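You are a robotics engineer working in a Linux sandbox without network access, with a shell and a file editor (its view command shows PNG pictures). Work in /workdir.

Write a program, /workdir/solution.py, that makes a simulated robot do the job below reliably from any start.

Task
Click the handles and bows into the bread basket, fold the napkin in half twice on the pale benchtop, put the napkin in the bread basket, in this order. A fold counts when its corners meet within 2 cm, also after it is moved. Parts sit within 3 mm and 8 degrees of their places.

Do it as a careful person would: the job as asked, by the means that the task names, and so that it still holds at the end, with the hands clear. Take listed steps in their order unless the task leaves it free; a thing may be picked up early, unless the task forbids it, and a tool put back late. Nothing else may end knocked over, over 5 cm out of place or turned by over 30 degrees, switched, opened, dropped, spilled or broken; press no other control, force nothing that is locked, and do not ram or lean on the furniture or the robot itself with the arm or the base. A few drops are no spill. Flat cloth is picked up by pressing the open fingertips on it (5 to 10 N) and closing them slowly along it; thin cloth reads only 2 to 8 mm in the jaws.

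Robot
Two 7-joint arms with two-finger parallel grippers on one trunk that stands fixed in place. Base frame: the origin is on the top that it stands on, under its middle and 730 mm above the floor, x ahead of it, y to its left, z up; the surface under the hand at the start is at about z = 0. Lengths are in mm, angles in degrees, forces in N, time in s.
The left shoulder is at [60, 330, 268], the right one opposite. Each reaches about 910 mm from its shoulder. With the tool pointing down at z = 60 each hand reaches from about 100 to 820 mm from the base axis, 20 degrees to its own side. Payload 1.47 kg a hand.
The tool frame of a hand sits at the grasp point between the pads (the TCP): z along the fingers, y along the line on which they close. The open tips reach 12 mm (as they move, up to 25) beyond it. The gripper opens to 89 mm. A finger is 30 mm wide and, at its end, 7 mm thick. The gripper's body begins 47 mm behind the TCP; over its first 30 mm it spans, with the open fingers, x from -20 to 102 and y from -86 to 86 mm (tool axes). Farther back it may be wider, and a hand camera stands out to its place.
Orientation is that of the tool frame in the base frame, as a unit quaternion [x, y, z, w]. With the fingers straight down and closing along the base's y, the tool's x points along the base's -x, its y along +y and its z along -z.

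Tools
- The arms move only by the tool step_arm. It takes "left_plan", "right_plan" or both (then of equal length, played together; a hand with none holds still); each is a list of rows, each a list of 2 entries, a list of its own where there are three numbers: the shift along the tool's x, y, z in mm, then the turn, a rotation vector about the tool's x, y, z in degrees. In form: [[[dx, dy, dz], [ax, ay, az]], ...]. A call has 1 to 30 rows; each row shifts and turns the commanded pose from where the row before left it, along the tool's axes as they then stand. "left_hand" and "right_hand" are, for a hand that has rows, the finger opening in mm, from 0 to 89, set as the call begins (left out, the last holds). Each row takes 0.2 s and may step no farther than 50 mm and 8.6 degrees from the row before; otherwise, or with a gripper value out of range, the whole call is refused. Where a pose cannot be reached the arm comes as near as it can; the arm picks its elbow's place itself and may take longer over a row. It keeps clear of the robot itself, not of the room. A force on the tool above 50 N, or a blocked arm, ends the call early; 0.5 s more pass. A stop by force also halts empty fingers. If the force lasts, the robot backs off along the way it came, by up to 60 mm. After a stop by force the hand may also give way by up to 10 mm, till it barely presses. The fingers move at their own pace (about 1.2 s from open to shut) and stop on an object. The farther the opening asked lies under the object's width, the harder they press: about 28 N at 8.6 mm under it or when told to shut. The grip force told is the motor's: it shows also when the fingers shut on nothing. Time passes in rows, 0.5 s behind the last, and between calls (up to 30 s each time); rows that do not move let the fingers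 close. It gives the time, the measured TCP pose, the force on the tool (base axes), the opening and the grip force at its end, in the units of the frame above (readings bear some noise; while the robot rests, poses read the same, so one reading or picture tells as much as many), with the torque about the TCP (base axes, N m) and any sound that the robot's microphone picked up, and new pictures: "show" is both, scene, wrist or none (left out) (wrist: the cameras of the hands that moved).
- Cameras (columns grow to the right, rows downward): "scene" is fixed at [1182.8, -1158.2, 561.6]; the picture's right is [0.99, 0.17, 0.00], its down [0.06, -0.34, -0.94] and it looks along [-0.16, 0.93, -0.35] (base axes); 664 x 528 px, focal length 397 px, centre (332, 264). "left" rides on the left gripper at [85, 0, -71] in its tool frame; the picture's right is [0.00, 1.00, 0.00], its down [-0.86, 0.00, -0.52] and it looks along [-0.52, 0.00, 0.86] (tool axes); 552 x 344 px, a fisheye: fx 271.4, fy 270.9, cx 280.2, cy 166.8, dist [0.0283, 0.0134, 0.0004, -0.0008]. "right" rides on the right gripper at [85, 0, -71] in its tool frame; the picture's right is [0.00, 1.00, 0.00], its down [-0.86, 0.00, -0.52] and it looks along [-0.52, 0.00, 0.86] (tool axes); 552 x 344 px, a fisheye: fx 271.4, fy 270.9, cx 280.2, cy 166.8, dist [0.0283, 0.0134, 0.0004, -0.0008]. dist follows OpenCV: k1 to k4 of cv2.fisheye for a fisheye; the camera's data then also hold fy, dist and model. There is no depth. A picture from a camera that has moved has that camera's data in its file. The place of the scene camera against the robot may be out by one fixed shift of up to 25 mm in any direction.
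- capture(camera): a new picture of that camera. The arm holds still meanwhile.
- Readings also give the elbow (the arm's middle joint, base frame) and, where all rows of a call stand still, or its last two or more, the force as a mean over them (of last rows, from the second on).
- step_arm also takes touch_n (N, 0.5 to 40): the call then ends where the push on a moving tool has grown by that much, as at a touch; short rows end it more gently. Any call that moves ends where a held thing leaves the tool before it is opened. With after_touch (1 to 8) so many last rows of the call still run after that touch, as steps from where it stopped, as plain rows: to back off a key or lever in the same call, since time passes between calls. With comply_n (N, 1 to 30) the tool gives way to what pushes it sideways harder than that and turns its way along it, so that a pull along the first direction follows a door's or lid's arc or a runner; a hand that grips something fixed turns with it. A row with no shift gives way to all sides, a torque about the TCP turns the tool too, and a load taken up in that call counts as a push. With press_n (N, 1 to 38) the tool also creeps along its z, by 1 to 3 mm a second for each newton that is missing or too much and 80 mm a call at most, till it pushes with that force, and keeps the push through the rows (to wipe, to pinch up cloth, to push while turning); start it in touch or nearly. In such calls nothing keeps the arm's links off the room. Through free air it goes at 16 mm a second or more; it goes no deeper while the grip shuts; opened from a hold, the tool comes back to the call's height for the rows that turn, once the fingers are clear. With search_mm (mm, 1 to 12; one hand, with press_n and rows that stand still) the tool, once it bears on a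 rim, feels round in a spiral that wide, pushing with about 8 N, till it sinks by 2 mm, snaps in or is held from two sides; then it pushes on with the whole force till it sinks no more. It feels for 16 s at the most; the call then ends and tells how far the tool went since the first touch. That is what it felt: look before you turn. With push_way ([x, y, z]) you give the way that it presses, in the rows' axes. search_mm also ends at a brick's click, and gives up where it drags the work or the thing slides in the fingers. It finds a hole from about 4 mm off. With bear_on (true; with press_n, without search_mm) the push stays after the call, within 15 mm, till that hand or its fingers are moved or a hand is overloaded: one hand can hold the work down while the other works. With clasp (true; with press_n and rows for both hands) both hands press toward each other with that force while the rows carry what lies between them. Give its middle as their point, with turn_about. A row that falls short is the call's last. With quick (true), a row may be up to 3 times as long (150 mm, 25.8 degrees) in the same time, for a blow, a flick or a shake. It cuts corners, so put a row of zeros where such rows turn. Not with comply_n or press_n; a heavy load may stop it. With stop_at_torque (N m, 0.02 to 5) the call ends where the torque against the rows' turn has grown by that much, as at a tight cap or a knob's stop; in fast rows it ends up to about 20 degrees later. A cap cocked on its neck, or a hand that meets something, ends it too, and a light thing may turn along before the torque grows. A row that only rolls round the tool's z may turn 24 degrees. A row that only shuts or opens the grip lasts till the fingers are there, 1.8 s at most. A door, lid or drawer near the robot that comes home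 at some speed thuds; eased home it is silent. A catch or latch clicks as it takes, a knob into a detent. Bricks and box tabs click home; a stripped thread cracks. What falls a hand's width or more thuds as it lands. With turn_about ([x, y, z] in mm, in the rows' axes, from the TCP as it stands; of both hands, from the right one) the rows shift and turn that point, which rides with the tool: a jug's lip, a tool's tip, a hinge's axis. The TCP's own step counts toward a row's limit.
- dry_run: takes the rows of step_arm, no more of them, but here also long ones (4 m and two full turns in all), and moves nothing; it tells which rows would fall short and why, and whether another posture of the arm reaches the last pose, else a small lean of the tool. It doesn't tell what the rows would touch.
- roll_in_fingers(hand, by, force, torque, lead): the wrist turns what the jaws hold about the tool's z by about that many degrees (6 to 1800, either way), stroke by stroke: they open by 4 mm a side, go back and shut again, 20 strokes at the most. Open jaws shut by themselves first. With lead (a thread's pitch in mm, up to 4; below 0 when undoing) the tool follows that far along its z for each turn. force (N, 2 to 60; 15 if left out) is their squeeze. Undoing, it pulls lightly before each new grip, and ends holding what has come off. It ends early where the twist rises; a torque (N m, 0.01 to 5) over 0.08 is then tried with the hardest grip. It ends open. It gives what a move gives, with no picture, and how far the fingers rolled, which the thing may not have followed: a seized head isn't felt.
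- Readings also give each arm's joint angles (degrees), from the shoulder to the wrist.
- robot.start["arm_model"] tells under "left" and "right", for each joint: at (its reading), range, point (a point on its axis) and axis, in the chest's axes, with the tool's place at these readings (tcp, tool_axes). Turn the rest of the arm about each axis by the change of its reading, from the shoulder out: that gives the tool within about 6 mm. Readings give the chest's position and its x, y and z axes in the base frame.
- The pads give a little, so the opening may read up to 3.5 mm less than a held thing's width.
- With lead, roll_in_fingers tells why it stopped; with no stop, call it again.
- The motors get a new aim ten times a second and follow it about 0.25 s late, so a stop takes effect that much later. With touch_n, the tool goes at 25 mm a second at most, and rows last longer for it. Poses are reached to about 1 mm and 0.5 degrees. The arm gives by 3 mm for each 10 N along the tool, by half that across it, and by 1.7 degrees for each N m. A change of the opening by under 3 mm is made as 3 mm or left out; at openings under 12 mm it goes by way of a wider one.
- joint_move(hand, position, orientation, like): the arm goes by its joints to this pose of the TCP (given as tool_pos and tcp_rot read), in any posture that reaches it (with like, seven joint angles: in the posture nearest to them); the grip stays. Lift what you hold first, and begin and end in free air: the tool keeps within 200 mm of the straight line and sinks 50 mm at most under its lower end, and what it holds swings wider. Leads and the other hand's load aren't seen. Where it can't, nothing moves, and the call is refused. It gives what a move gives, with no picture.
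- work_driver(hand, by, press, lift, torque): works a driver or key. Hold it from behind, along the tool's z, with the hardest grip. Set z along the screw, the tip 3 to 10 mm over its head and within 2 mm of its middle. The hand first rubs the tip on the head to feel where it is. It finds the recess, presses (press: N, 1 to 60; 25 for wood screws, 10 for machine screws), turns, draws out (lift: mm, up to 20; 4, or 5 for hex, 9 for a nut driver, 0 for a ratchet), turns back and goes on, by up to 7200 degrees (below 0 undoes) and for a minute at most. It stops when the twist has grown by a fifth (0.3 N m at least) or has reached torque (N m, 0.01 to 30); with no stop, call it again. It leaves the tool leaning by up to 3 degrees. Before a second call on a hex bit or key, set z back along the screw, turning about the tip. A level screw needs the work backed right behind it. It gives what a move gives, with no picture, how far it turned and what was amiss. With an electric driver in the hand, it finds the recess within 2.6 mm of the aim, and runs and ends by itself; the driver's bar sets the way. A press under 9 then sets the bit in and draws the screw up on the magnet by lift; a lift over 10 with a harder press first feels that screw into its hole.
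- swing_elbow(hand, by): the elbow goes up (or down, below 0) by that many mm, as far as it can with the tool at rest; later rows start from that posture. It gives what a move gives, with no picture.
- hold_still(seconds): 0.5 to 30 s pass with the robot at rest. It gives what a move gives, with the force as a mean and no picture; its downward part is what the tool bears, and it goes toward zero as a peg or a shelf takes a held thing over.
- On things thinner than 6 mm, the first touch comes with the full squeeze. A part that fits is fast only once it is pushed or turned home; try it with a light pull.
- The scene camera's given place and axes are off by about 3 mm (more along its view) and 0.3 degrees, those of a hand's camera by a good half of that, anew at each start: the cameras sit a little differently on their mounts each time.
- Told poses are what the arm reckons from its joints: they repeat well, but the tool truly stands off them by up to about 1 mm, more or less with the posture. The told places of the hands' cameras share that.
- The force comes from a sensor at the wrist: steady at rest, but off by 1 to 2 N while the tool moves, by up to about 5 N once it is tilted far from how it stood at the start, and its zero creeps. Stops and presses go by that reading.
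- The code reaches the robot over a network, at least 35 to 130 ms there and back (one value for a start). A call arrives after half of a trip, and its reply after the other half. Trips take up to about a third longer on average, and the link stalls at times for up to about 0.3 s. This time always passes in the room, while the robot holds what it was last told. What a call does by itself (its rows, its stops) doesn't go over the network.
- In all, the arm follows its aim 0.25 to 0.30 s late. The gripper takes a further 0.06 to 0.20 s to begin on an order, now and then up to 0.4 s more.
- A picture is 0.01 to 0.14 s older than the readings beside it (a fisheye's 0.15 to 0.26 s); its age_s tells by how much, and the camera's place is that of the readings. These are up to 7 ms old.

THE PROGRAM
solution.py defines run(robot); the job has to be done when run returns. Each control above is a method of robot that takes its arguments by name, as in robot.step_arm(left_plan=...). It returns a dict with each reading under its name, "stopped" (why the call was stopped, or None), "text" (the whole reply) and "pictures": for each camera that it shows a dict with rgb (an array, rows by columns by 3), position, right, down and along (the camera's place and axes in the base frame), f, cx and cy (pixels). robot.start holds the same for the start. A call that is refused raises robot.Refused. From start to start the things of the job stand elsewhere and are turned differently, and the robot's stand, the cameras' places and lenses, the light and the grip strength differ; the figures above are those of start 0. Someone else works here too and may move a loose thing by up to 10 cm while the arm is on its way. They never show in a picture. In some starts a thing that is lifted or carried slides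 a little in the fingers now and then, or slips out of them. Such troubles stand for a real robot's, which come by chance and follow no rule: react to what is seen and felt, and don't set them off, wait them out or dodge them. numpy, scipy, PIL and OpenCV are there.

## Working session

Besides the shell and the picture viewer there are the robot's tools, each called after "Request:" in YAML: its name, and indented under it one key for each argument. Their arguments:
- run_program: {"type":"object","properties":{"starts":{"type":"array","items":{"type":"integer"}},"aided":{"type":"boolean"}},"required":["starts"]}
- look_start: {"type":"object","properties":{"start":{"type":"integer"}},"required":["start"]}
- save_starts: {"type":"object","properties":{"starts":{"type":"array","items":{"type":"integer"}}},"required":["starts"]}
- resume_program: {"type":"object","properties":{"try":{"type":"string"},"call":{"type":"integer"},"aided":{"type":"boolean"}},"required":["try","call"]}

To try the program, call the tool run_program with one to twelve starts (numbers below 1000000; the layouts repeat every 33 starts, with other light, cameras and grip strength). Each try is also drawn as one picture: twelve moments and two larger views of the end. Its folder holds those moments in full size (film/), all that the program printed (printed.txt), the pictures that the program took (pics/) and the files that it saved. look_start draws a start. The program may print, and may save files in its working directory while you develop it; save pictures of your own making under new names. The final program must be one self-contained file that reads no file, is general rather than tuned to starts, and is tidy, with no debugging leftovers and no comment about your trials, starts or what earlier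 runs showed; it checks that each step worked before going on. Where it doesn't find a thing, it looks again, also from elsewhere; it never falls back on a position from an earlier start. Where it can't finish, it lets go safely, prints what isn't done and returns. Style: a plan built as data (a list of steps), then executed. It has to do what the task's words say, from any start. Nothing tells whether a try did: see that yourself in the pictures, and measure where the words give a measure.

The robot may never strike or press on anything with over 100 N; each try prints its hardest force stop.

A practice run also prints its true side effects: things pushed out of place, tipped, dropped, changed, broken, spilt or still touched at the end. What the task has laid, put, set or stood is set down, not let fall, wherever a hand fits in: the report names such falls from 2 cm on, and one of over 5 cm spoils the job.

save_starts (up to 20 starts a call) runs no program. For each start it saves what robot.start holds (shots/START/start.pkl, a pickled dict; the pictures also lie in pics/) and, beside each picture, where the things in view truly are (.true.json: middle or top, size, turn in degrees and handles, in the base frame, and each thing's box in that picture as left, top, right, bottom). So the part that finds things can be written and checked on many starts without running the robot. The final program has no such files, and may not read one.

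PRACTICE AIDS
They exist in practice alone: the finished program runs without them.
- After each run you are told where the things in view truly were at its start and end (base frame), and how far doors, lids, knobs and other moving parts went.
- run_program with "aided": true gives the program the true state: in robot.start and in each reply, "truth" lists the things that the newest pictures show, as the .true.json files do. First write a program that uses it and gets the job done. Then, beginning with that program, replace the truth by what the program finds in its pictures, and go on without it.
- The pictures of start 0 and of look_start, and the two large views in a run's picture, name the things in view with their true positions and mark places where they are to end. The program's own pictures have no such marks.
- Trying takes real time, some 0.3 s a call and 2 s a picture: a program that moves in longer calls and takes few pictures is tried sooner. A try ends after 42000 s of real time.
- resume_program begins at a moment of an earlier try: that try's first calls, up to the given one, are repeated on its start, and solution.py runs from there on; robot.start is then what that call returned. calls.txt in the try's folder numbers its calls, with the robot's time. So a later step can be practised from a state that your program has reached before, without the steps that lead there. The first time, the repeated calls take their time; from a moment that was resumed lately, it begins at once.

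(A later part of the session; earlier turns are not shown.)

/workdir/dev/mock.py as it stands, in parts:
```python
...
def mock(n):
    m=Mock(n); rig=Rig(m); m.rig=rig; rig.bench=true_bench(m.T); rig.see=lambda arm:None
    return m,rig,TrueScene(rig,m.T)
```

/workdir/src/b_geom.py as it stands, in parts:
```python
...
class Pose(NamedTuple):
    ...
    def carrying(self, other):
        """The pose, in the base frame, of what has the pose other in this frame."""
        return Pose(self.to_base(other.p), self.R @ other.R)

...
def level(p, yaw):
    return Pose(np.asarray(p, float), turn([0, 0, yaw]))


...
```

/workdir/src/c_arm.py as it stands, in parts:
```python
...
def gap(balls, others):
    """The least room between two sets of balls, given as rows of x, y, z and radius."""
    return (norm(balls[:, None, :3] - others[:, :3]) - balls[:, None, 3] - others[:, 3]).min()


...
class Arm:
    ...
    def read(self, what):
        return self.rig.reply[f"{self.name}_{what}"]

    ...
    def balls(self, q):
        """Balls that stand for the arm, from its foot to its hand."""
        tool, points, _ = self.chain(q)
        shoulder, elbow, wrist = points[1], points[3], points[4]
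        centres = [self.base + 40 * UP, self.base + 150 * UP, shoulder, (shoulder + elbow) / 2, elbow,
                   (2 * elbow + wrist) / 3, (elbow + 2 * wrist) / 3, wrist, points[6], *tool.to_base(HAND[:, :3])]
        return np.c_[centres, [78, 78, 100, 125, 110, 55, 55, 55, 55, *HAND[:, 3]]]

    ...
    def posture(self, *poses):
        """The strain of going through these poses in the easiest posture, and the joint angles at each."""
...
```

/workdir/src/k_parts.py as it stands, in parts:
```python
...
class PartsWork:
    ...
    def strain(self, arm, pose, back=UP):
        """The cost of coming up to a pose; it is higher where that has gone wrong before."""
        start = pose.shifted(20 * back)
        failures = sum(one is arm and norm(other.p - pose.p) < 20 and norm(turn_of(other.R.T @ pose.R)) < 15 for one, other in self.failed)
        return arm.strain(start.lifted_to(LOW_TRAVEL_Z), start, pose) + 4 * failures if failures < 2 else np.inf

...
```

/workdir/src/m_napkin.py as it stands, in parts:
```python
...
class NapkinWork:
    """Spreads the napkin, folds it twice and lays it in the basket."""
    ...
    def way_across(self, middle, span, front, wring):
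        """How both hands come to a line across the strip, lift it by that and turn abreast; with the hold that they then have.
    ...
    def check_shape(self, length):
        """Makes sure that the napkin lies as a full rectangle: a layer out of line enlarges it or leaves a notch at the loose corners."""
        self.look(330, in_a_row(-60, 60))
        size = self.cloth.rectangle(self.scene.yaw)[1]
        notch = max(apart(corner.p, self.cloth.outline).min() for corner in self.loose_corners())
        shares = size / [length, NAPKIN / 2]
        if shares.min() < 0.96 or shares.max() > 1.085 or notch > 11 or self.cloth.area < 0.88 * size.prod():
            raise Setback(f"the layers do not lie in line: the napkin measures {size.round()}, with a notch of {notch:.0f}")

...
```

```bash
cd /workdir && cat > /tmp/j7.py <<'EOF'
import sys
src=open('/workdir/dev/mocknap.py').read().split("for n in map")[0]
exec(src)
for n in map(int,sys.argv[1:]):
    m,rig,scene=mock(n); B=rig.bench; N=NapkinWork(scene); rig.flip_cost=6; print('layout',n)
    for front in rig.arms:
        for ang in (-8,0,8):
            mid=B.carrying(level([8,100,0],ang)); best=None
            for w in (0,30,45,60,75,90):
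                paths,_=N.way_across(mid,135,front,w); s=rig.strain(paths)+w/15
                if best is None or s<best[0]: best=s,w,paths
            s,w,paths=best
            o=f'  {front.name} {ang} w{w} {s:.1f} '
            for a in rig.arms:
                st=a.posture(*paths[a])[1]
                o+=a.name[0]+(str(np.degrees(st)[:6,6].round().astype(int).tolist()) if st else 'none')
            if not np.isfinite(s) and all(a.posture(*paths[a])[1] for a in rig.arms):
                o+=' gaps '+str([round(gap(*[a.balls(a.posture(*paths[a])[1][i]) for a in rig.arms])) for i in range(7)])
            print(o)
EOF
python3 /tmp/j7.py 0 4 14 17 18 20
```

```text
layout 0
  left -8 w90 16.2 l[65, 71, 71, 71, 117, 169]r[165, 169, 160, 167, 157, 138]
  left 0 w0 5.7 l[74, 79, 79, 79, 124, 169]r[156, 169, 169, 169, 119, 73]
  left 8 w0 5.2 l[83, 87, 87, 86, 133, 169]r[148, 160, 160, 160, 111, 73]
  right -8 w0 inf l[-94, -96, -96, -96, -143, -169]r[-11, -1, -1, -1, 39, 72] gaps [99, -13, -10, -21, 22, 25, 25]
  right 0 w0 inf l[-85, -88, -88, -88, -135, -169]r[-17, -8, -8, -8, 31, 72] gaps [81, -24, -24, -32, 16, 25, 25]
  right 8 w0 inf l[-75, -80, -80, -80, -126, -169]r[-24, -15, -15, -15, 24, 72] gaps [64, -37, -37, -39, 11, 24, 25]
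layout 4
  left -8 w90 10.9 l[27, 36, 36, 36, 78, 132]r[-149, -138, -138, -139, -145, -160]
  left 0 w90 10.9 l[35, 43, 43, 43, 86, 132]r[-160, -147, -147, -148, -155, -160]
  left 8 w90 11.2 l[42, 50, 50, 50, 94, 132]r[-169, -157, -157, -156, -163, -160]
  right -8 w60 8.8 l[-144, -136, -136, -136, -156, -167]r[20, 32, 32, 32, 74, 109]
  right 0 w60 9.2 l[-133, -128, -128, -128, -147, -167]r[13, 25, 25, 25, 66, 109]
  right 8 w60 9.7 l[-123, -119, -119, -119, -139, -167]r[6, 18, 18, 18, 58, 109]
layout 14
  left -8 w60 13.3 l[40, 48, 48, 48, 91, 146]r[-164, -146, -145, -146, -169, -168]
  left 0 w60 13.3 l[48, 55, 55, 55, 99, 146]r[-168, -150, -151, -149, -169, -169]
  left 8 w0 inf l[56, 63, 63, 63, 107, 146]r[7, 47, 76, 44, 1, -35] gaps [126, -60, -28, -62, -2, 19, 22]
  right -8 w45 11.3 l[-127, -122, -122, -122, -149, -168]r[9, 24, 24, 24, 63, 97]
  right 0 w45 11.9 l[-117, -114, -114, -114, -140, -168]r[3, 17, 18, 17, 56, 97]
  right 8 w45 12.3 l[-107, -106, -106, -106, -132, -168]r[-4, 11, 11, 10, 49, 97]
layout 17
  left -8 w0 inf l[-7, 6, 6, 5, 44, 95]rnone
  left 0 w45 11.4 l[-1, 12, 13, 12, 51, 95]r[-120, -117, -117, -117, -143, -169]
  left 8 w45 10.9 l[5, 19, 19, 19, 59, 95]r[-130, -126, -126, -126, -152, -169]
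  right -8 w0 inf l[1, 48, 68, 20, -15, -40]rnone
  right 0 w0 inf l[11, 56, 76, 30, -9, -41]rnone
  right 8 w0 inf l[22, 72, 89, 39, -8, -43]rnone
layout 18
  left -8 w60 12.3 l[33, 42, 42, 42, 85, 139]r[-155, -141, -141, -142, -164, -169]
  left 0 w60 12.3 l[41, 49, 49, 49, 93, 139]r[-166, -151, -150, -151, -169, -169]
  left 8 w60 12.3 l[49, 57, 57, 57, 101, 139]r[-169, -156, -160, -154, -169, -169]
  right -8 w45 9.7 l[-135, -129, -129, -129, -156, -169]r[15, 29, 29, 28, 69, 104]
  right 0 w45 10.3 l[-125, -121, -121, -121, -148, -169]r[9, 22, 22, 21, 62, 104]
  right 8 w45 10.8 l[-115, -112, -112, -112, -139, -169]r[2, 15, 15, 15, 54, 104]
layout 20
  left -8 w75 10.6 l[25, 35, 35, 35, 78, 132]r[-137, -129, -128, -129, -143, -167]
  left 0 w75 10.6 l[33, 43, 43, 43, 86, 132]r[-148, -138, -137, -138, -152, -167]
  left 8 w75 10.6 l[41, 50, 50, 50, 94, 132]r[-159, -147, -146, -147, -162, -167]
  right -8 w60 9.2 l[-144, -135, -135, -135, -156, -168]r[28, 39, 40, 39, 82, 118]
  right 0 w60 9.2 l[-133, -127, -126, -127, -147, -168]r[21, 32, 33, 32, 74, 118]
  right 8 w60 9.5 l[-122, -118, -118, -118, -138, -168]r[13, 25, 25, 25, 66, 118]
```

```bash
cd /workdir && for s in 125 136 146 149 150 155 158 163; do echo "== $s"; sed -n '/^NAPKIN/,$p' runs/121_start$s/log.txt | awk '/done: spread/{p=1} /FOLD2|setback/{if(p)print; p=0} p' | grep "NAP\|VAR\|hanging\|landed\|FOLD2\|setback\|taut" | sed 's/^ *//; s/, /,/g; s/ n[0-9]* / /; s/area [0-9.]* //; s/the layers do not lie in line: the napkin measures//; s/setback (fold[a-z ]*)/!/' | cut -c1-130; done
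```

```text
== 125
taut 267>276 [1.9,1.9]
hanging t1192 [[-151,-21,-37],[158,-16,-37],[166,-23,-38],[-136,-48,-36]] d[310,318,31,10,296,303]
landed t1196 [[-153,23,1],[161,26,1],[166,24,1],[-145,21,10]] d[314,319,12,5,306,311]
NAP t1221 [[-152,24,1],[162,26,1],[167,24,1],[-145,21,10]] d[314,319,12,5,307,312] rect [318,158]
VAR C 13.6 3.1 t1249
NAP not in truth rect [311,168]
!:  [311. 168.],with a notch of 5
taut 267>275 [1.9,1.9]
hanging t1429 [[-153,-28,-37],[158,-22,-36],[160,-11,-37],[-148,-23,-27]] d[312,314,12,11,306,309]
landed t1433 [[-152,21,3],[159,22,2],[160,23,1],[-152,35,1]] d[312,313,15,1,312,312]
NAP t1457 [[-155,21,3],[155,25,2],[156,25,1],[-155,35,1]] d[310,311,14,1,311,311] rect [315,156]
VAR D 4.3 2.8 t1486
taut 133>147 [4.0,2.8]
hanging t1499 [[61,-37,-34],[54,-23,-29],[51,-27,-39],[49,-36,-39]] d[17,15,13,11,17,9]
landed t1503 [[68,21,5],[54,32,1],[49,23,1],[51,18,2]] d[18,19,17,10,14,5]
NAP t1519 [[68,20,4],[54,30,1],[49,21,1],[51,17,2]] d[17,19,17,10,14,5] rect [172,162]
FOLD2 19 False t1527 n136
taut 270>283 [2.5,1.9]
hanging t2164 [[-147,-16,-35],[-144,-4,-31],[158,-28,-35],[161,-28,-33]] d[12,306,308,304,306,3]
landed t2168 [[-154,27,2],[-155,28,1],[161,23,2],[158,23,3]] d[2,315,313,315,313,3]
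NAP t2191 [[-156,27,2],[-156,28,1],[159,25,2],[156,25,2]] d[2,315,312,315,312,4] rect [315,156]
VAR E 3.1 3.1 t2212
taut 133>137 [3.1,3.1]
hanging t2224 [[80,-27,-36],[76,-19,-39],[78,-18,-39],[74,-18,-38]] d[10,10,12,3,2,4]
landed t2228 [[83,21,2],[81,21,2],[82,24,1],[81,25,1]] d[2,3,4,4,4,1]
NAP t2244 [[82,22,2],[82,21,2],[82,24,1],[82,26,1]] d[1,2,4,3,4,1] rect [163,160]
FOLD2 4 True t2252 n215
== 136
taut 268>278 [2.1,2.1]
hanging t1252 [[-142,-27,-37],[164,-18,-35],[174,-13,-37],[-134,-24,-37]] d[306,316,9,11,298,308]
landed t1256 [[-143,22,1],[164,20,2],[174,19,1],[-139,21,1]] d[307,317,4,10,303,313]
NAP t1280 [[-145,22,1],[162,22,2],[173,21,1],[-141,21,1]] d[307,318,4,11,303,314] rect [319,159]
VAR C 2.8 9.7 t1355
NAP t1382 [[-142,26,1],[166,24,2],[174,20,1],[-138,25,1]] d[308,316,4,9,304,312] rect [318,157]
VAR D 2.8 2.3 t1460
NAP t1480 [[-126,32,1],[181,41,2],[186,38,1],[-125,29,1]] d[307,312,3,6,306,311] rect [319,155]
VAR E 2.1 2.8 t1552
NAP t1579 [[-129,40,1],[176,46,2],[186,43,1],[-127,38,1]] d[305,315,3,10,303,313] rect [319,155]
VAR F 7.1 8.7 t1645
NAP t1672 [[-114,43,2],[189,55,2],[195,55,1],[-114,39,1]] d[303,309,4,6,303,309] rect [318,154]
!:  [318. 154.],with a notch of 11
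taut 268>281 [2.1,2.1]
hanging t2125 [[-141,-20,-36],[-137,-7,-31],[172,-22,-35],[168,-29,-36]] d[14,313,309,309,306,8]
landed t2129 [[-145,22,3],[-142,22,1],[172,22,1],[166,20,1]] d[4,317,311,314,308,6]
NAP t2150 [[-146,22,2],[-143,23,1],[170,23,1],[164,20,1]] d[3,316,310,313,307,7] rect [318,158]
VAR G 3.2 6.0 t2225
NAP t2245 [[-137,25,4],[-135,26,1],[179,33,1],[174,32,1]] d[4,316,311,314,309,5] rect [319,157]
VAR B 3.9 2.8 t2322
taut 121>127 [3.9,2.8]
hanging t2334 [[71,-34,-35],[66,-19,-42],[64,-17,-39],[66,-12,-32]] d[17,19,23,4,12,9]
landed t2338 [[70,17,4],[67,16,2],[63,20,1],[66,26,1]] d[4,8,10,6,10,7]
NAP t2352 [[69,16,4],[66,14,2],[62,19,1],[65,24,1]] d[4,8,9,6,10,6] rect [164,162]
== 146
taut 265>279 [2.3,2.1]
hanging t1199 [[169,-25,-33],[160,-22,-34],[-147,-14,-32],[-144,-20,-35]] d[10,316,313,307,304,7]
landed t1203 [[168,23,4],[161,22,2],[-150,25,1],[-147,24,1]] d[7,318,315,311,308,3]
NAP t1228 [[166,25,3],[159,23,2],[-152,25,1],[-149,24,1]] d[7,318,315,311,308,3] rect [320,158]
VAR E 3.6 3.6 t1311
taut 125>136 [2.7,4.4]
hanging t1324 [[78,-17,-38],[77,-18,-37],[81,-22,-41],[80,-24,-37]] d[2,7,7,7,7,5]
landed t1328 [[94,28,1],[91,27,1],[92,21,2],[91,23,3]] d[3,7,6,6,4,2]
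NAP t1343 [[94,28,1],[91,27,1],[92,21,2],[91,23,3]] d[3,7,6,6,4,2] rect [159,161]
FOLD2 7 True t1351 n183
taut 268>281 [2.1,2.3]
hanging t1688 [[-143,-21,-38],[164,-16,-34],[171,-10,-31],[-138,-15,-38]] d[307,314,8,10,302,309]
landed t1692 [[-144,18,1],[165,21,2],[173,22,1],[-141,19,1]] d[309,317,3,8,306,314]
NAP t1720 [[-141,19,1],[168,22,1],[175,23,1],[-138,20,1]] d[309,316,3,7,306,313] rect [319,161]
VAR F 72.9 63.6 t1802
!: the napkin is nowhere to be seen
== 149
taut 268>279 [2.2,2.2]
hanging t977 [[163,-24,-34],[151,-18,-31],[-157,-10,-34],[-144,-14,-35]] d[14,320,307,308,295,14]
landed t981 [[163,24,1],[153,27,1],[-158,21,1],[-146,20,2]] d[10,321,309,311,299,12]
NAP t1006 [[162,25,1],[152,28,1],[-159,21,1],[-147,20,2]] d[10,321,309,311,299,12] rect [321,158]
VAR D 2.9 3.2 t1043
NAP t1071 [[157,32,1],[148,34,1],[-164,22,1],[-150,21,1]] d[9,321,307,312,298,14] rect [323,157]
VAR E 9.4 4.3 t1103
NAP t1131 [[149,32,2],[144,32,1],[-167,23,1],[-158,26,2]] d[5,316,307,311,302,10] rect [323,156]
VAR F 68.0 71.3 t1161
NAP t1187 [[-53,75,23],[-52,78,21],[-131,57,1],[-129,47,1]] d[4,83,84,84,85,10] rect [112,155]
!:  [112. 155.],with a notch of 25
taut 265>276 [2.2,2.2]
hanging t1798 [[-147,-22,-33],[-132,-13,-35],[160,-2,5],[160,-20,-32]] d[18,310,307,295,292,41]
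landed t1802 [[-148,23,3],[-135,22,1],[174,43,5],[157,19,1]] d[13,323,305,310,292,30]
NAP t1829 [[-152,23,2],[-139,22,1],[171,45,5],[155,21,1]] d[13,324,307,311,294,29] rect [326,159]
!:  [326. 159.],with a notch of 16
taut 269>275 [2.5,2.2]
hanging t1962 [[-149,-8,-30],[-137,-23,-30],[157,-32,-33],[154,-13,-35]] d[19,307,303,294,291,19]
landed t1966 [[-156,30,1],[-150,26,1],[159,21,3],[156,18,1]] d[7,315,312,309,306,5]
NAP t1992 [[-161,31,1],[-154,27,1],[155,24,3],[152,20,1]] d[8,316,313,309,306,5] rect [318,156]
VAR G 3.6 3.6 t2029
taut 125>130 [3.6,3.6]
hanging t2041 [[74,-18,-28],[87,-32,-10],[80,-8,-10],[82,-21,-12]] d[26,21,18,25,12,13]
landed t2045 [[84,35,2],[90,46,1],[91,55,1],[92,54,2]] d[13,21,21,9,8,2]
NAP t2060 [[84,34,2],[90,46,1],[92,55,1],[92,54,2]] d[13,22,22,9,8,1] rect [159,167]
FOLD2 22 False t2068 n201
== 150
taut 271>280 [2.4,2.4]
hanging t1866 [[154,-9,-36],[154,-28,-35],[-151,-9,-33],[-126,-17,-18]] d[19,305,281,306,281,30]
landed t1870 [[155,21,1],[155,22,5],[-157,24,4],[-144,42,9]] d[4,312,300,312,300,23]
NAP t1893 [[150,25,1],[150,25,5],[-161,23,3],[-150,41,9]] d[4,311,301,311,300,22] rect [316,158]
VAR C 6.4 22.0 t1967
NAP t1989 [[149,27,1],[153,32,5],[-159,26,1],[-152,49,9]] d[8,308,302,312,305,25] rect [318,157]
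VAR D 3.2 2.8 t2068
NAP t2088 [[152,35,1],[159,43,4],[-151,35,1],[-144,59,9]] d[11,303,297,310,303,26] rect [316,158]
VAR E 3.2 2.4 t2155
NAP t2179 [[155,52,1],[163,58,4],[-149,41,1],[-148,64,9]] d[10,304,303,312,311,24] rect [319,157]
!:  [319. 157.],with a notch of 11
== 155
taut 273>286 [2.0,2.0]
hanging t1574 [[-131,-3,0],[171,-25,-37],[171,-33,-34],[-129,-27,-35]] d[305,305,42,9,300,300]
landed t1578 [[-140,23,1],[175,26,4],[171,26,5],[-134,20,2]] d[315,311,6,4,309,306]
NAP t1607 [[-138,24,1],[176,26,4],[172,26,5],[-133,21,2]] d[314,310,5,4,309,305] rect [318,159]
!: the two hands do not get at the strip
taut 271>281 [2.0,2.0]
hanging t1745 [[-134,-17,-37],[176,-34,-37],[177,-20,-34],[-124,-3,-34]] d[310,310,18,14,302,302]
landed t1749 [[-136,21,1],[178,20,6],[178,24,1],[-135,24,1]] d[314,314,3,7,313,313]
NAP t1772 [[-133,21,1],[181,21,6],[181,26,1],[-131,24,1]] d[313,313,3,7,311,311] rect [319,158]
!: the two hands do not get at the strip
taut 274>282 [2.0,2.0]
hanging t1909 [[-134,-10,-33],[174,-23,-39],[178,-32,-36],[-128,-19,-37]] d[309,313,12,10,302,306]
landed t1913 [[-138,25,1],[177,25,3],[178,27,3],[-133,24,3]] d[315,315,5,2,310,311]
NAP t1941 [[-140,25,1],[174,26,3],[175,28,3],[-137,24,3]] d[315,315,4,2,311,312] rect [319,157]
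VAR E 2.0 2.3 t1960
NAP t1981 [[-152,31,1],[161,30,3],[163,32,4],[-147,29,3]] d[313,315,6,3,308,310] rect [322,155]
!: the two hands do not get at the strip
== 158
taut 270>280 [2.0,2.3]
hanging t1328 [[161,-13,-34],[-144,-32,-27],[-152,-35,-37],[158,-19,-38]] d[305,313,7,13,302,310]
landed t1332 [[160,24,1],[-149,34,15],[-154,29,19],[158,23,1]] d[309,314,3,8,307,312]
NAP t1359 [[159,25,1],[-151,33,15],[-155,29,19],[156,24,1]] d[310,314,3,7,307,312] rect [320,160]
VAR D 3.2 4.3 t1390
NAP t1418 [[147,22,1],[-162,33,14],[-166,30,17],[140,19,1]] d[309,313,8,6,303,306] rect [320,156]
!: the two hands do not get at the strip
taut 273>280 [2.0,2.0]
hanging t1629 [[158,-16,-33],[-148,-32,-27],[-154,-35,-35],[155,-21,-38]] d[307,313,7,11,304,310]
landed t1633 [[158,26,1],[-152,33,14],[-155,29,18],[156,23,1]] d[311,314,4,6,309,312]
NAP t1658 [[156,27,1],[-154,33,14],[-156,28,18],[154,23,1]] d[310,312,4,7,308,310] rect [320,158]
VAR E 3.2 3.2 t1680
NAP t1700 [[137,25,1],[-172,40,14],[-175,37,17],[130,19,1]] d[310,313,9,6,303,306] rect [323,156]
!: the two hands do not get at the strip
taut 270>282 [2.0,2.0]
hanging t2139 [[162,-35,-33],[152,-16,-29],[-147,-9,-36],[-144,-11,-35]] d[22,310,307,299,296,4]
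landed t2143 [[164,20,9],[160,30,7],[-151,26,1],[-149,21,1]] d[10,315,313,311,309,5]
== 163
taut 267>281 [1.9,2.4]
hanging t942 [[167,-26,-37],[160,-25,-35],[-149,-11,-33],[-142,-17,-34]] d[7,316,309,309,302,9]
landed t946 [[169,24,3],[163,26,1],[-149,23,1],[-143,23,2]] d[7,317,311,312,305,6]
NAP t968 [[166,24,3],[162,27,1],[-150,23,1],[-143,23,2]] d[5,316,309,312,305,7] rect [319,159]
VAR G 3.1 5.3 t1000
taut 136>141 [3.1,2.9]
hanging t1012 [[88,-18,-10],[83,-18,-11],[98,-23,-25],[103,-24,-5]] d[5,19,17,21,21,21]
landed t1016 [[86,55,1],[81,52,1],[98,36,1],[103,52,1]] d[6,22,16,23,22,17]
NAP t1033 [[86,55,1],[81,52,1],[98,36,1],[103,52,1]] d[6,22,16,23,22,17] rect [172,170]
FOLD2 23 False t1042 n120
taut 270>279 [1.9,1.9]
hanging t1237 [[-148,-13,-37],[163,-16,-36],[163,-18,-37],[-141,-49,-31]] d[311,311,37,2,306,306]
landed t1240 [[-153,27,1],[161,24,1],[161,21,1],[-148,28,13]] d[315,315,13,3,310,310]
NAP t1266 [[-150,28,1],[164,24,1],[163,21,1],[-145,29,14]] d[314,313,14,3,310,309] rect [319,159]
!: the two hands do not get at the strip
taut 272>280 [1.9,1.9]
hanging t1396 [[-150,-29,-34],[164,-22,-36],[166,-8,-34],[-143,-28,-34]] d[313,317,7,15,306,310]
landed t1400 [[-150,25,3],[162,21,1],[169,24,1],[-145,26,2]] d[313,319,5,7,308,314]
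NAP t1421 [[-153,26,3],[160,22,1],[166,24,1],[-148,27,2]] d[313,319,5,7,308,314] rect [321,157]
VAR B 3.1 2.4 t1448
taut 134>145 [3.1,2.4]
hanging t1461 [[87,-37,-26],[79,-27,-22],[70,-34,-37],[67,-39,-39]] d[13,20,24,19,24,6]
landed t1465 [[95,43,1],[89,50,2],[79,31,1],[77,29,2]] d[9,20,23,21,24,3]
NAP t1481 [[95,43,1],[89,49,2],[79,31,1],[77,28,3]] d[8,20,23,21,24,4] rect [164,172]
FOLD2 24 False t1489 n167
taut 270>276 [1.9,1.9]
hanging t2026 [[-148,-16,-32],[164,-10,-33],[161,-17,-37],[-141,-28,-24]] d[311,308,16,9,305,302]
landed t2030 [[-149,28,2],[166,24,1],[166,20,1],[-144,29,4]] d[315,315,5,4,310,311]
NAP t2055 [[-152,27,3],[164,24,1],[164,20,1],[-145,28,4]] d[315,315,6,4,309,309] rect [319,155]
VAR C 3.6 3.6 t2080
taut 132>140 [3.6,3.1]
hanging t2094 [[91,-33,-21],[87,-32,-25],[95,-25,-20],[83,-31,-20]] d[6,10,8,12,6,14]
landed t2098 [[94,38,7],[91,37,6],[99,42,3],[87,37,7]] d[2,8,6,10,4,14]
```

```bash
cd /workdir && for s in 129 149 150 152 158 163; do echo "=== $s"; sed -n '1,/^NAPKIN/p' runs/121_start$s/log.txt | awk '/done: click in the right handle/{p=1} !p || /setback|!!/' | grep -v "^done\|measure" | sed 's/^ *//; s/(click in the \([a-z]*\) \([a-z]*\))//; s/basket \[.*//' | cut -c1-130; done; cat src/f_things.py src/d_view.py
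```

```text
=== 129
101 take top r l1 hold [0,13] o 8.8  firm
approach l1 short 8.8 t0
dabs 138 6 [0.3,0.1,8.7] [-2.2,-0.1,8.8] [-1.1,-1.8,8.7] [-0.8,1.6,8.6] [1.0,-1.5,1.6] o 10.7 
pressed 25 143 True dz -0.6
170 take top r l-0 hold [-1,13] o 8.8  firm
approach l0 short 8.7 t0
dabs 191 1 [-0.2,-0.1,0.8] o 10.7 
pressed 25 195 True dz -0.4
=== 149
83 take top l l0 hold [0,14] o 8.6  firm
approach l0 short 6.5 t0
dabs 110 2 [0.0,-0.6,5.3] [-0.8,0.3,0.0] o 10.4 
pressed 25 114 True dz -10.4
140 take top l l10 hold [0,13] o 8.6  firm
approach l10 short 9.4 t0
dabs 191 11 [-0.1,0.4,9.5] [1.6,-0.4,9.6] [-0.4,-1.3,8.3] [-0.4,-2.3,7.9] [0.3,-1.7,0.8] o 10.8 
pressed 25 195 True dz 0.2
setback : the left hand can't bring the left bow to its seat
=== 150
97 take top r l-0 hold [0,13] o 8.8  firm
approach l-0 short -1.1 t0
dabs 126 2 [0.1,0.2,-1.3] [-1.3,-0.5,-8.2] o 10.4 
pressed 25 130 True dz -11.9
159 take top r l-0 hold [0,13] o 8.8  firm
approach l-0 short -0.6 t0
dabs 182 1 [0.1,0.1,-6.0] o 10.4 
pressed 25 186 True dz -9.8
!! step_arm 261.3 stopped in row 8 (right hand): the force on the tool passed its limit at 50 N (the readings are from after the s
setback : the fingers missed the bow
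=== 152
103 take top r l20 hold [1,13] o 9.6  firm
approach l20 short 9.7 t0
dabs 144 7 [-0.2,0.0,9.6] [1.5,-0.8,9.7] [3.4,0.5,9.5] [-1.2,2.0,9.5] [-0.2,-2.1,3.7] o 11.6 
pressed 25 148 True dz -0.0
174 take top r l-0 hold [-1,13] o 8.8  firm
approach l-0 short 9.2 t0
dabs 197 1 [-0.2,-0.2,3.0] o 10.8 
pressed 25 202 True dz -0.7
setback : the right arm can't get there
=== 158
96 take top r l40 hold [0,13] o 8.7  firm
approach l40 short 8.8 t0
dabs 153 10 [0.7,-0.2,8.5] [-1.9,0.2,9.1] [-0.8,-1.5,7.0] [-2.0,-2.3,8.8] [0.4,-1.2,3.3] o 10.7 
pressed 25 157 True dz -0.4
180 take top r l0 hold [1,13] o 8.7  firm
approach l0 short 8.8 t0
dabs 224 8 [0.6,1.1,6.4] [1.1,-0.6,8.7] [1.1,1.6,0.9] [5.7,1.1,8.7] [1.6,1.7,1.4] o 10.7 
pressed 25 229 True dz -0.3
=== 163
92 take top r l40 hold [0,13] o 8.9  firm
approach l40 short 9.0 t0
dabs 128 2 [-0.6,-0.2,7.2] [0.2,-0.0,3.2] o 10.8 
pressed 25 132 True dz -0.2
155 take top r l0 hold [0,13] o 8.9  firm
approach l0 short 9.1 t0
dabs 188 5 [0.5,-0.3,8.8] [-1.3,0.8,8.8] [-0.5,-1.3,7.9] [-1.7,-0.6,8.9] [0.2,-1.8,2.3] o 10.8 
pressed 25 192 True dz -0.3
setback : the fingers missed the bow
# ---------------------------------------------------------------- seeing bench, board and basket

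def outline(x0, x1, y0, y1, z, warmer, brighter):
    """Points on a level rectangle: place, inward normal, and how warmth and brightness rise toward the inside."""
    xs, ys = (np.linspace(a + 4, b - 4, int((b - a) / 5)) for a, b in ((x0, x1), (y0, y1)))
    return np.array([(x, y, z, 0, n, 0, warmer, brighter) for y, n in ((y0, 1), (y1, -1)) for x in xs]
                    + [(x, y, z, n, 0, 0, warmer, brighter) for x, n in ((x0, 1), (x1, -1)) for y in ys])


RIM, RIM_Z = 117.5, 46     # from the basket's middle to the middle of its rim, and the rim's height
DARK = 0.25                # how much darker than the rim an empty hole is at least
BENCH_EDGES = outline(-615, 615, 0, BENCH_DEPTH, 0, 1, 0.3)
BENCH_EDGES = BENCH_EDGES[BENCH_EDGES[:, 1] < 450]
BOARD_EDGES = np.vstack([outline(-130, 130, -60, 60, 7, 0.8, -0.5), outline(-7, 107, -47, 47, 22, 0.3, 1),
                         outline(-122, -48, -52, 52, 22, 0.2, 0.6)])
BASKET_EDGES = np.vstack([outline(-125, 125, -125, 125, RIM_Z, 1, 0), outline(-110, 110, -110, 110, RIM_Z, 0, -0.5)])
HOLES = np.array([(x, y, RIM_Z) for x in (-RIM, RIM) for y in (-40, 40)] + [(x, RIM, RIM_Z) for x in (-70, 0, 70)])


def agreement(views, edges, pose, reach):
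    """How well the views show some edges at a pose, from -1 to 1; what no view shows counts nothing."""
    total = weight = 0
    for view in views:
        points = pose.to_base([edges[:, :3] + reach * edges[:, 3:6], edges[:, :3] - reach * edges[:, 3:6]])
        inside, outside = view.sample(points, view.tones)
        seen = view.sample(points, view.free).min(0)
        total, weight = total + seen * (np.tanh((inside - outside) / 0.2) * edges[:, 6:]).sum(1), weight + seen
    return (total / np.maximum(weight, 1)).sum() / np.abs(edges[:, 6:]).sum()


def locate(views, edges, frame, size, yaws):
    """The pose, within a patch of the bench, at which the views show some edges best, and how well they do."""
    plan = Plan(frame.lifted_to(edges[:, 2].mean()), size, 4)
    slopes, weight = 0, 0
    for view in views:
        seen = plan.grow(view.sample(plan.points, view.free) > 0.99, -12)[..., None]
        down, across = np.gradient(blur(view.sample(plan.points, view.tones), 1.2), axis=(0, 1))
        slopes, weight = slopes + seen * np.tanh(np.dstack([across, down]) / 0.06), weight + seen
    reach = int(norm(edges[:, :2]).max() / plan.cell) + 2
    slopes = np.pad(slopes / np.maximum(weight, 1), [(reach, reach)] * 2 + [(0, 0)]).astype(np.float32)
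    matches = []
    for yaw in yaws:
        R, model = turn([0, 0, yaw]), np.zeros((2 * reach + 1, 2 * reach + 1, 4), np.float32)
        column, row = (edges[:, :3] @ R.T / plan.cell + reach).round().astype(int).T[:2]
        np.add.at(model, (row, column), ((edges[:, 3:6] @ R.T)[:, :2, None] * edges[:, None, 6:]).reshape(-1, 4))
        matches.append((*cv2.minMaxLoc(cv2.matchTemplate(slopes, model, cv2.TM_CCORR))[1::2], yaw))
    _, at, yaw = max(matches)
    return refine(views, edges, level(plan.place(at), yaw + heading(frame.R[:, 0])))


def refine(views, edges, pose):
    x = np.r_[pose.p[:2], heading(pose.R[:, 0])]
    for step in (5, 1.5):
        x = optimize.minimize(lambda x: -agreement(views, edges, level([*x[:2], 0], x[2]), step), x, method="Nelder-Mead",
                              options=dict(initial_simplex=x + step * np.eye(4, 3) * [1, 1, 0.4], xatol=0.03)).x
    pose = level([*x[:2], 0], x[2])
    return pose, agreement(views, edges, pose, 3)


def dark_spot(views, p):
    """The darkest small spot near a point of the basket's rim, and how much darker it is than the rim round it."""
    plan = Plan(level(p, 0), (24, 24), 0.25)
    images = [view.sample(plan.points, view.tones)[..., 1] for view in views if view.sample(plan.points, view.free).min() > 0.99]
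    if not images:
        return p, 0
    image = np.mean(images, 0)
    depth = np.where(apart(plan.points, p) < 3.5, blur(image, 14) - blur(image, 6), -1)
    return plan.points[np.unravel_index(depth.argmax(), depth.shape)], depth.max()


def true_mount(views, basket):
    """Where a camera sits against its told place, from views of the basket's holes from several sides."""
    sightings = []
    for view in views:
        spots = [dark_spot([view], p) for p in refine([view], BASKET_EDGES, basket)[0].to_base(HOLES)]
        sightings += [(view, hole, view.rays(view.pixels(p)) @ view.eye.R) for hole, (p, depth) in zip(HOLES, spots) if depth > DARK]

    def misses(x):
        mount, pose = Pose(x[:3], turn(x[3:6])), basket.carrying(level([x[6], x[7], 0], x[8]))
        own = [(view.eye.carrying(mount).to_own(pose.to_base(hole)), ray) for view, hole, ray in sightings]
        return np.r_[np.ravel([np.cross(p, ray) for p, ray in own]) / 0.7, x[:3] / 1.5, x[3:6] / 0.25, x[6:] / 20]

    x = optimize.least_squares(misses, np.zeros(9), loss="soft_l1").x
    return Pose(x[:3], turn(x[3:6]))


# ---------------------------------------------------------------- pictures

CAMERA = Pose(np.array([85, 0, -71]), np.array([[0, -0.857, -0.515], [1, 0, 0], [0, -0.515, 0.857]]))      # in the tool frame


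class View:
    """A hand camera's picture with its place."""

    def __init__(self, picture, opening, mount=level([0, 0, 0], 0)):
        self.rgb = picture["rgb"].astype(np.float32)
        self.eye = Pose(np.array(picture["position"], float),
                        np.transpose([picture["right"], picture["down"], picture["along"]])).carrying(mount)
        self.focal = np.array([picture["f"], picture.get("fy", picture["f"])])
        self.centre = np.array([picture["cx"], picture["cy"]])
        self.dist = picture["dist"]
        self.tones = np.dstack([log_ratio(self.rgb, 1, 2), np.log(self.rgb.mean(-1) + 6)])      # warmth and brightness
        self.free = np.ones(self.rgb.shape[:2], np.float32)      # where the hand itself isn't in the way
        half, tip, tool = opening / 2, tip_depth(opening), self.eye.carrying(CAMERA.inverse())
        finger = [(x, y, z) for x in (-16, 16) for y, z in ((half, tip), (half + 8, tip), (half, -40), (half + 20, -25))]
        knuckle = [(x, y, z) for x in (-22, 22) for y, z in ((half, -28), (half + 20, -30), (0, -50), (52 + opening / 3, -58), (0, -70))]
        for part, side in itertools.product((finger, knuckle), (1, -1)):
            self.hide(tool.to_base(np.multiply(part, [1, side, 1])))

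    def hide(self, points):
        """Leaves out the part of the picture that some points span."""
        hull = cv2.convexHull(self.pixels(points).astype(np.int32))
        cv2.polylines(cv2.fillPoly(self.free, [hull], 0), [hull], True, 0, 10)

    def spread(self, angle):
        return 1 + sum(k * angle ** (2 * i + 2) for i, k in enumerate(self.dist))

    def pixels(self, points):
        own = self.eye.to_own(points)
        off = norm(own[..., :2]) + 1e-9
        angle = np.arctan2(off, own[..., 2])
        return self.centre + self.focal * own[..., :2] * (angle * self.spread(angle) / off)[..., None]

    def rays(self, pixels):
        flat = (np.asarray(pixels, float) - self.centre) / self.focal
        off = angle = norm(flat) + 1e-9
        for _ in range(6):
            angle = off / self.spread(angle)
        own = np.concatenate([flat * (np.sin(angle) / off)[..., None], np.cos(angle)[..., None]], -1)
        return own @ self.eye.R.T

    def on_level(self, pixels, z):
        rays = self.rays(pixels)
        return self.eye.p + rays * ((z - self.eye.p[2]) / np.minimum(rays[..., 2:], -1e-3))

    def sample(self, points, image=None):
        """The picture's values at a grid of points; zero outside it."""
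        at = self.pixels(points).astype(np.float32)
        return cv2.remap(self.rgb if image is None else image, at[..., 0], at[..., 1], cv2.INTER_LINEAR)

    def shows(self, points):
        return self.sample(points, self.free).min() > 0.9


class Plan:
    """A level grid of points, for redrawing views as seen from straight above."""

    def __init__(self, frame, size, cell):
        self.frame, self.cell = frame, cell
        self.half = np.array(size) / 2
        x, y = np.meshgrid(*(np.arange(-h, h + cell / 2, cell) for h in self.half))
        self.points = frame.to_base(np.dstack([x, y, 0 * x]))

    def place(self, column_row):
        flat = np.asarray(column_row, float) * self.cell - self.half
        return self.frame.to_base(np.concatenate([flat, 0 * flat[..., :1]], -1))

    def index(self, points):
        return (self.frame.to_own(points)[..., :2] + self.half) / self.cell

    def disc(self, radius):
        size = 2 * round(radius / self.cell) + 1
        return cv2.getStructuringElement(cv2.MORPH_ELLIPSE, (size, size))

    def grow(self, mask, radius):
        change = cv2.dilate if radius > 0 else cv2.erode
        return change(mask.astype(np.uint8), self.disc(abs(radius))) > 0

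    def draw(self, views):
        """Each point's colour from the view that is nearest to it, and where any view shows it."""
        rgb, best = np.zeros(self.points.shape, np.float32), np.full(self.points.shape[:2], np.inf)
        for view in views:
            far = np.where(view.sample(self.points, view.free) > 0.99, norm(self.points - view.eye.p), np.inf)
            rgb[far < best] = view.sample(self.points)[far < best]
            best = np.minimum(best, far)
        return rgb, np.isfinite(best)


def log_ratio(rgb, over, under):
    return np.log((rgb[..., over] + 6) / (rgb[..., under] + 6))


def blur(image, sigma):
    return cv2.GaussianBlur(np.asarray(image, np.float32), (0, 0), sigma)


def largest(mask):
    labels, count = ndimage.label(mask)
    return labels == 1 + np.argmax(np.bincount(labels.ravel(), minlength=2)[1:]) if count else mask
```

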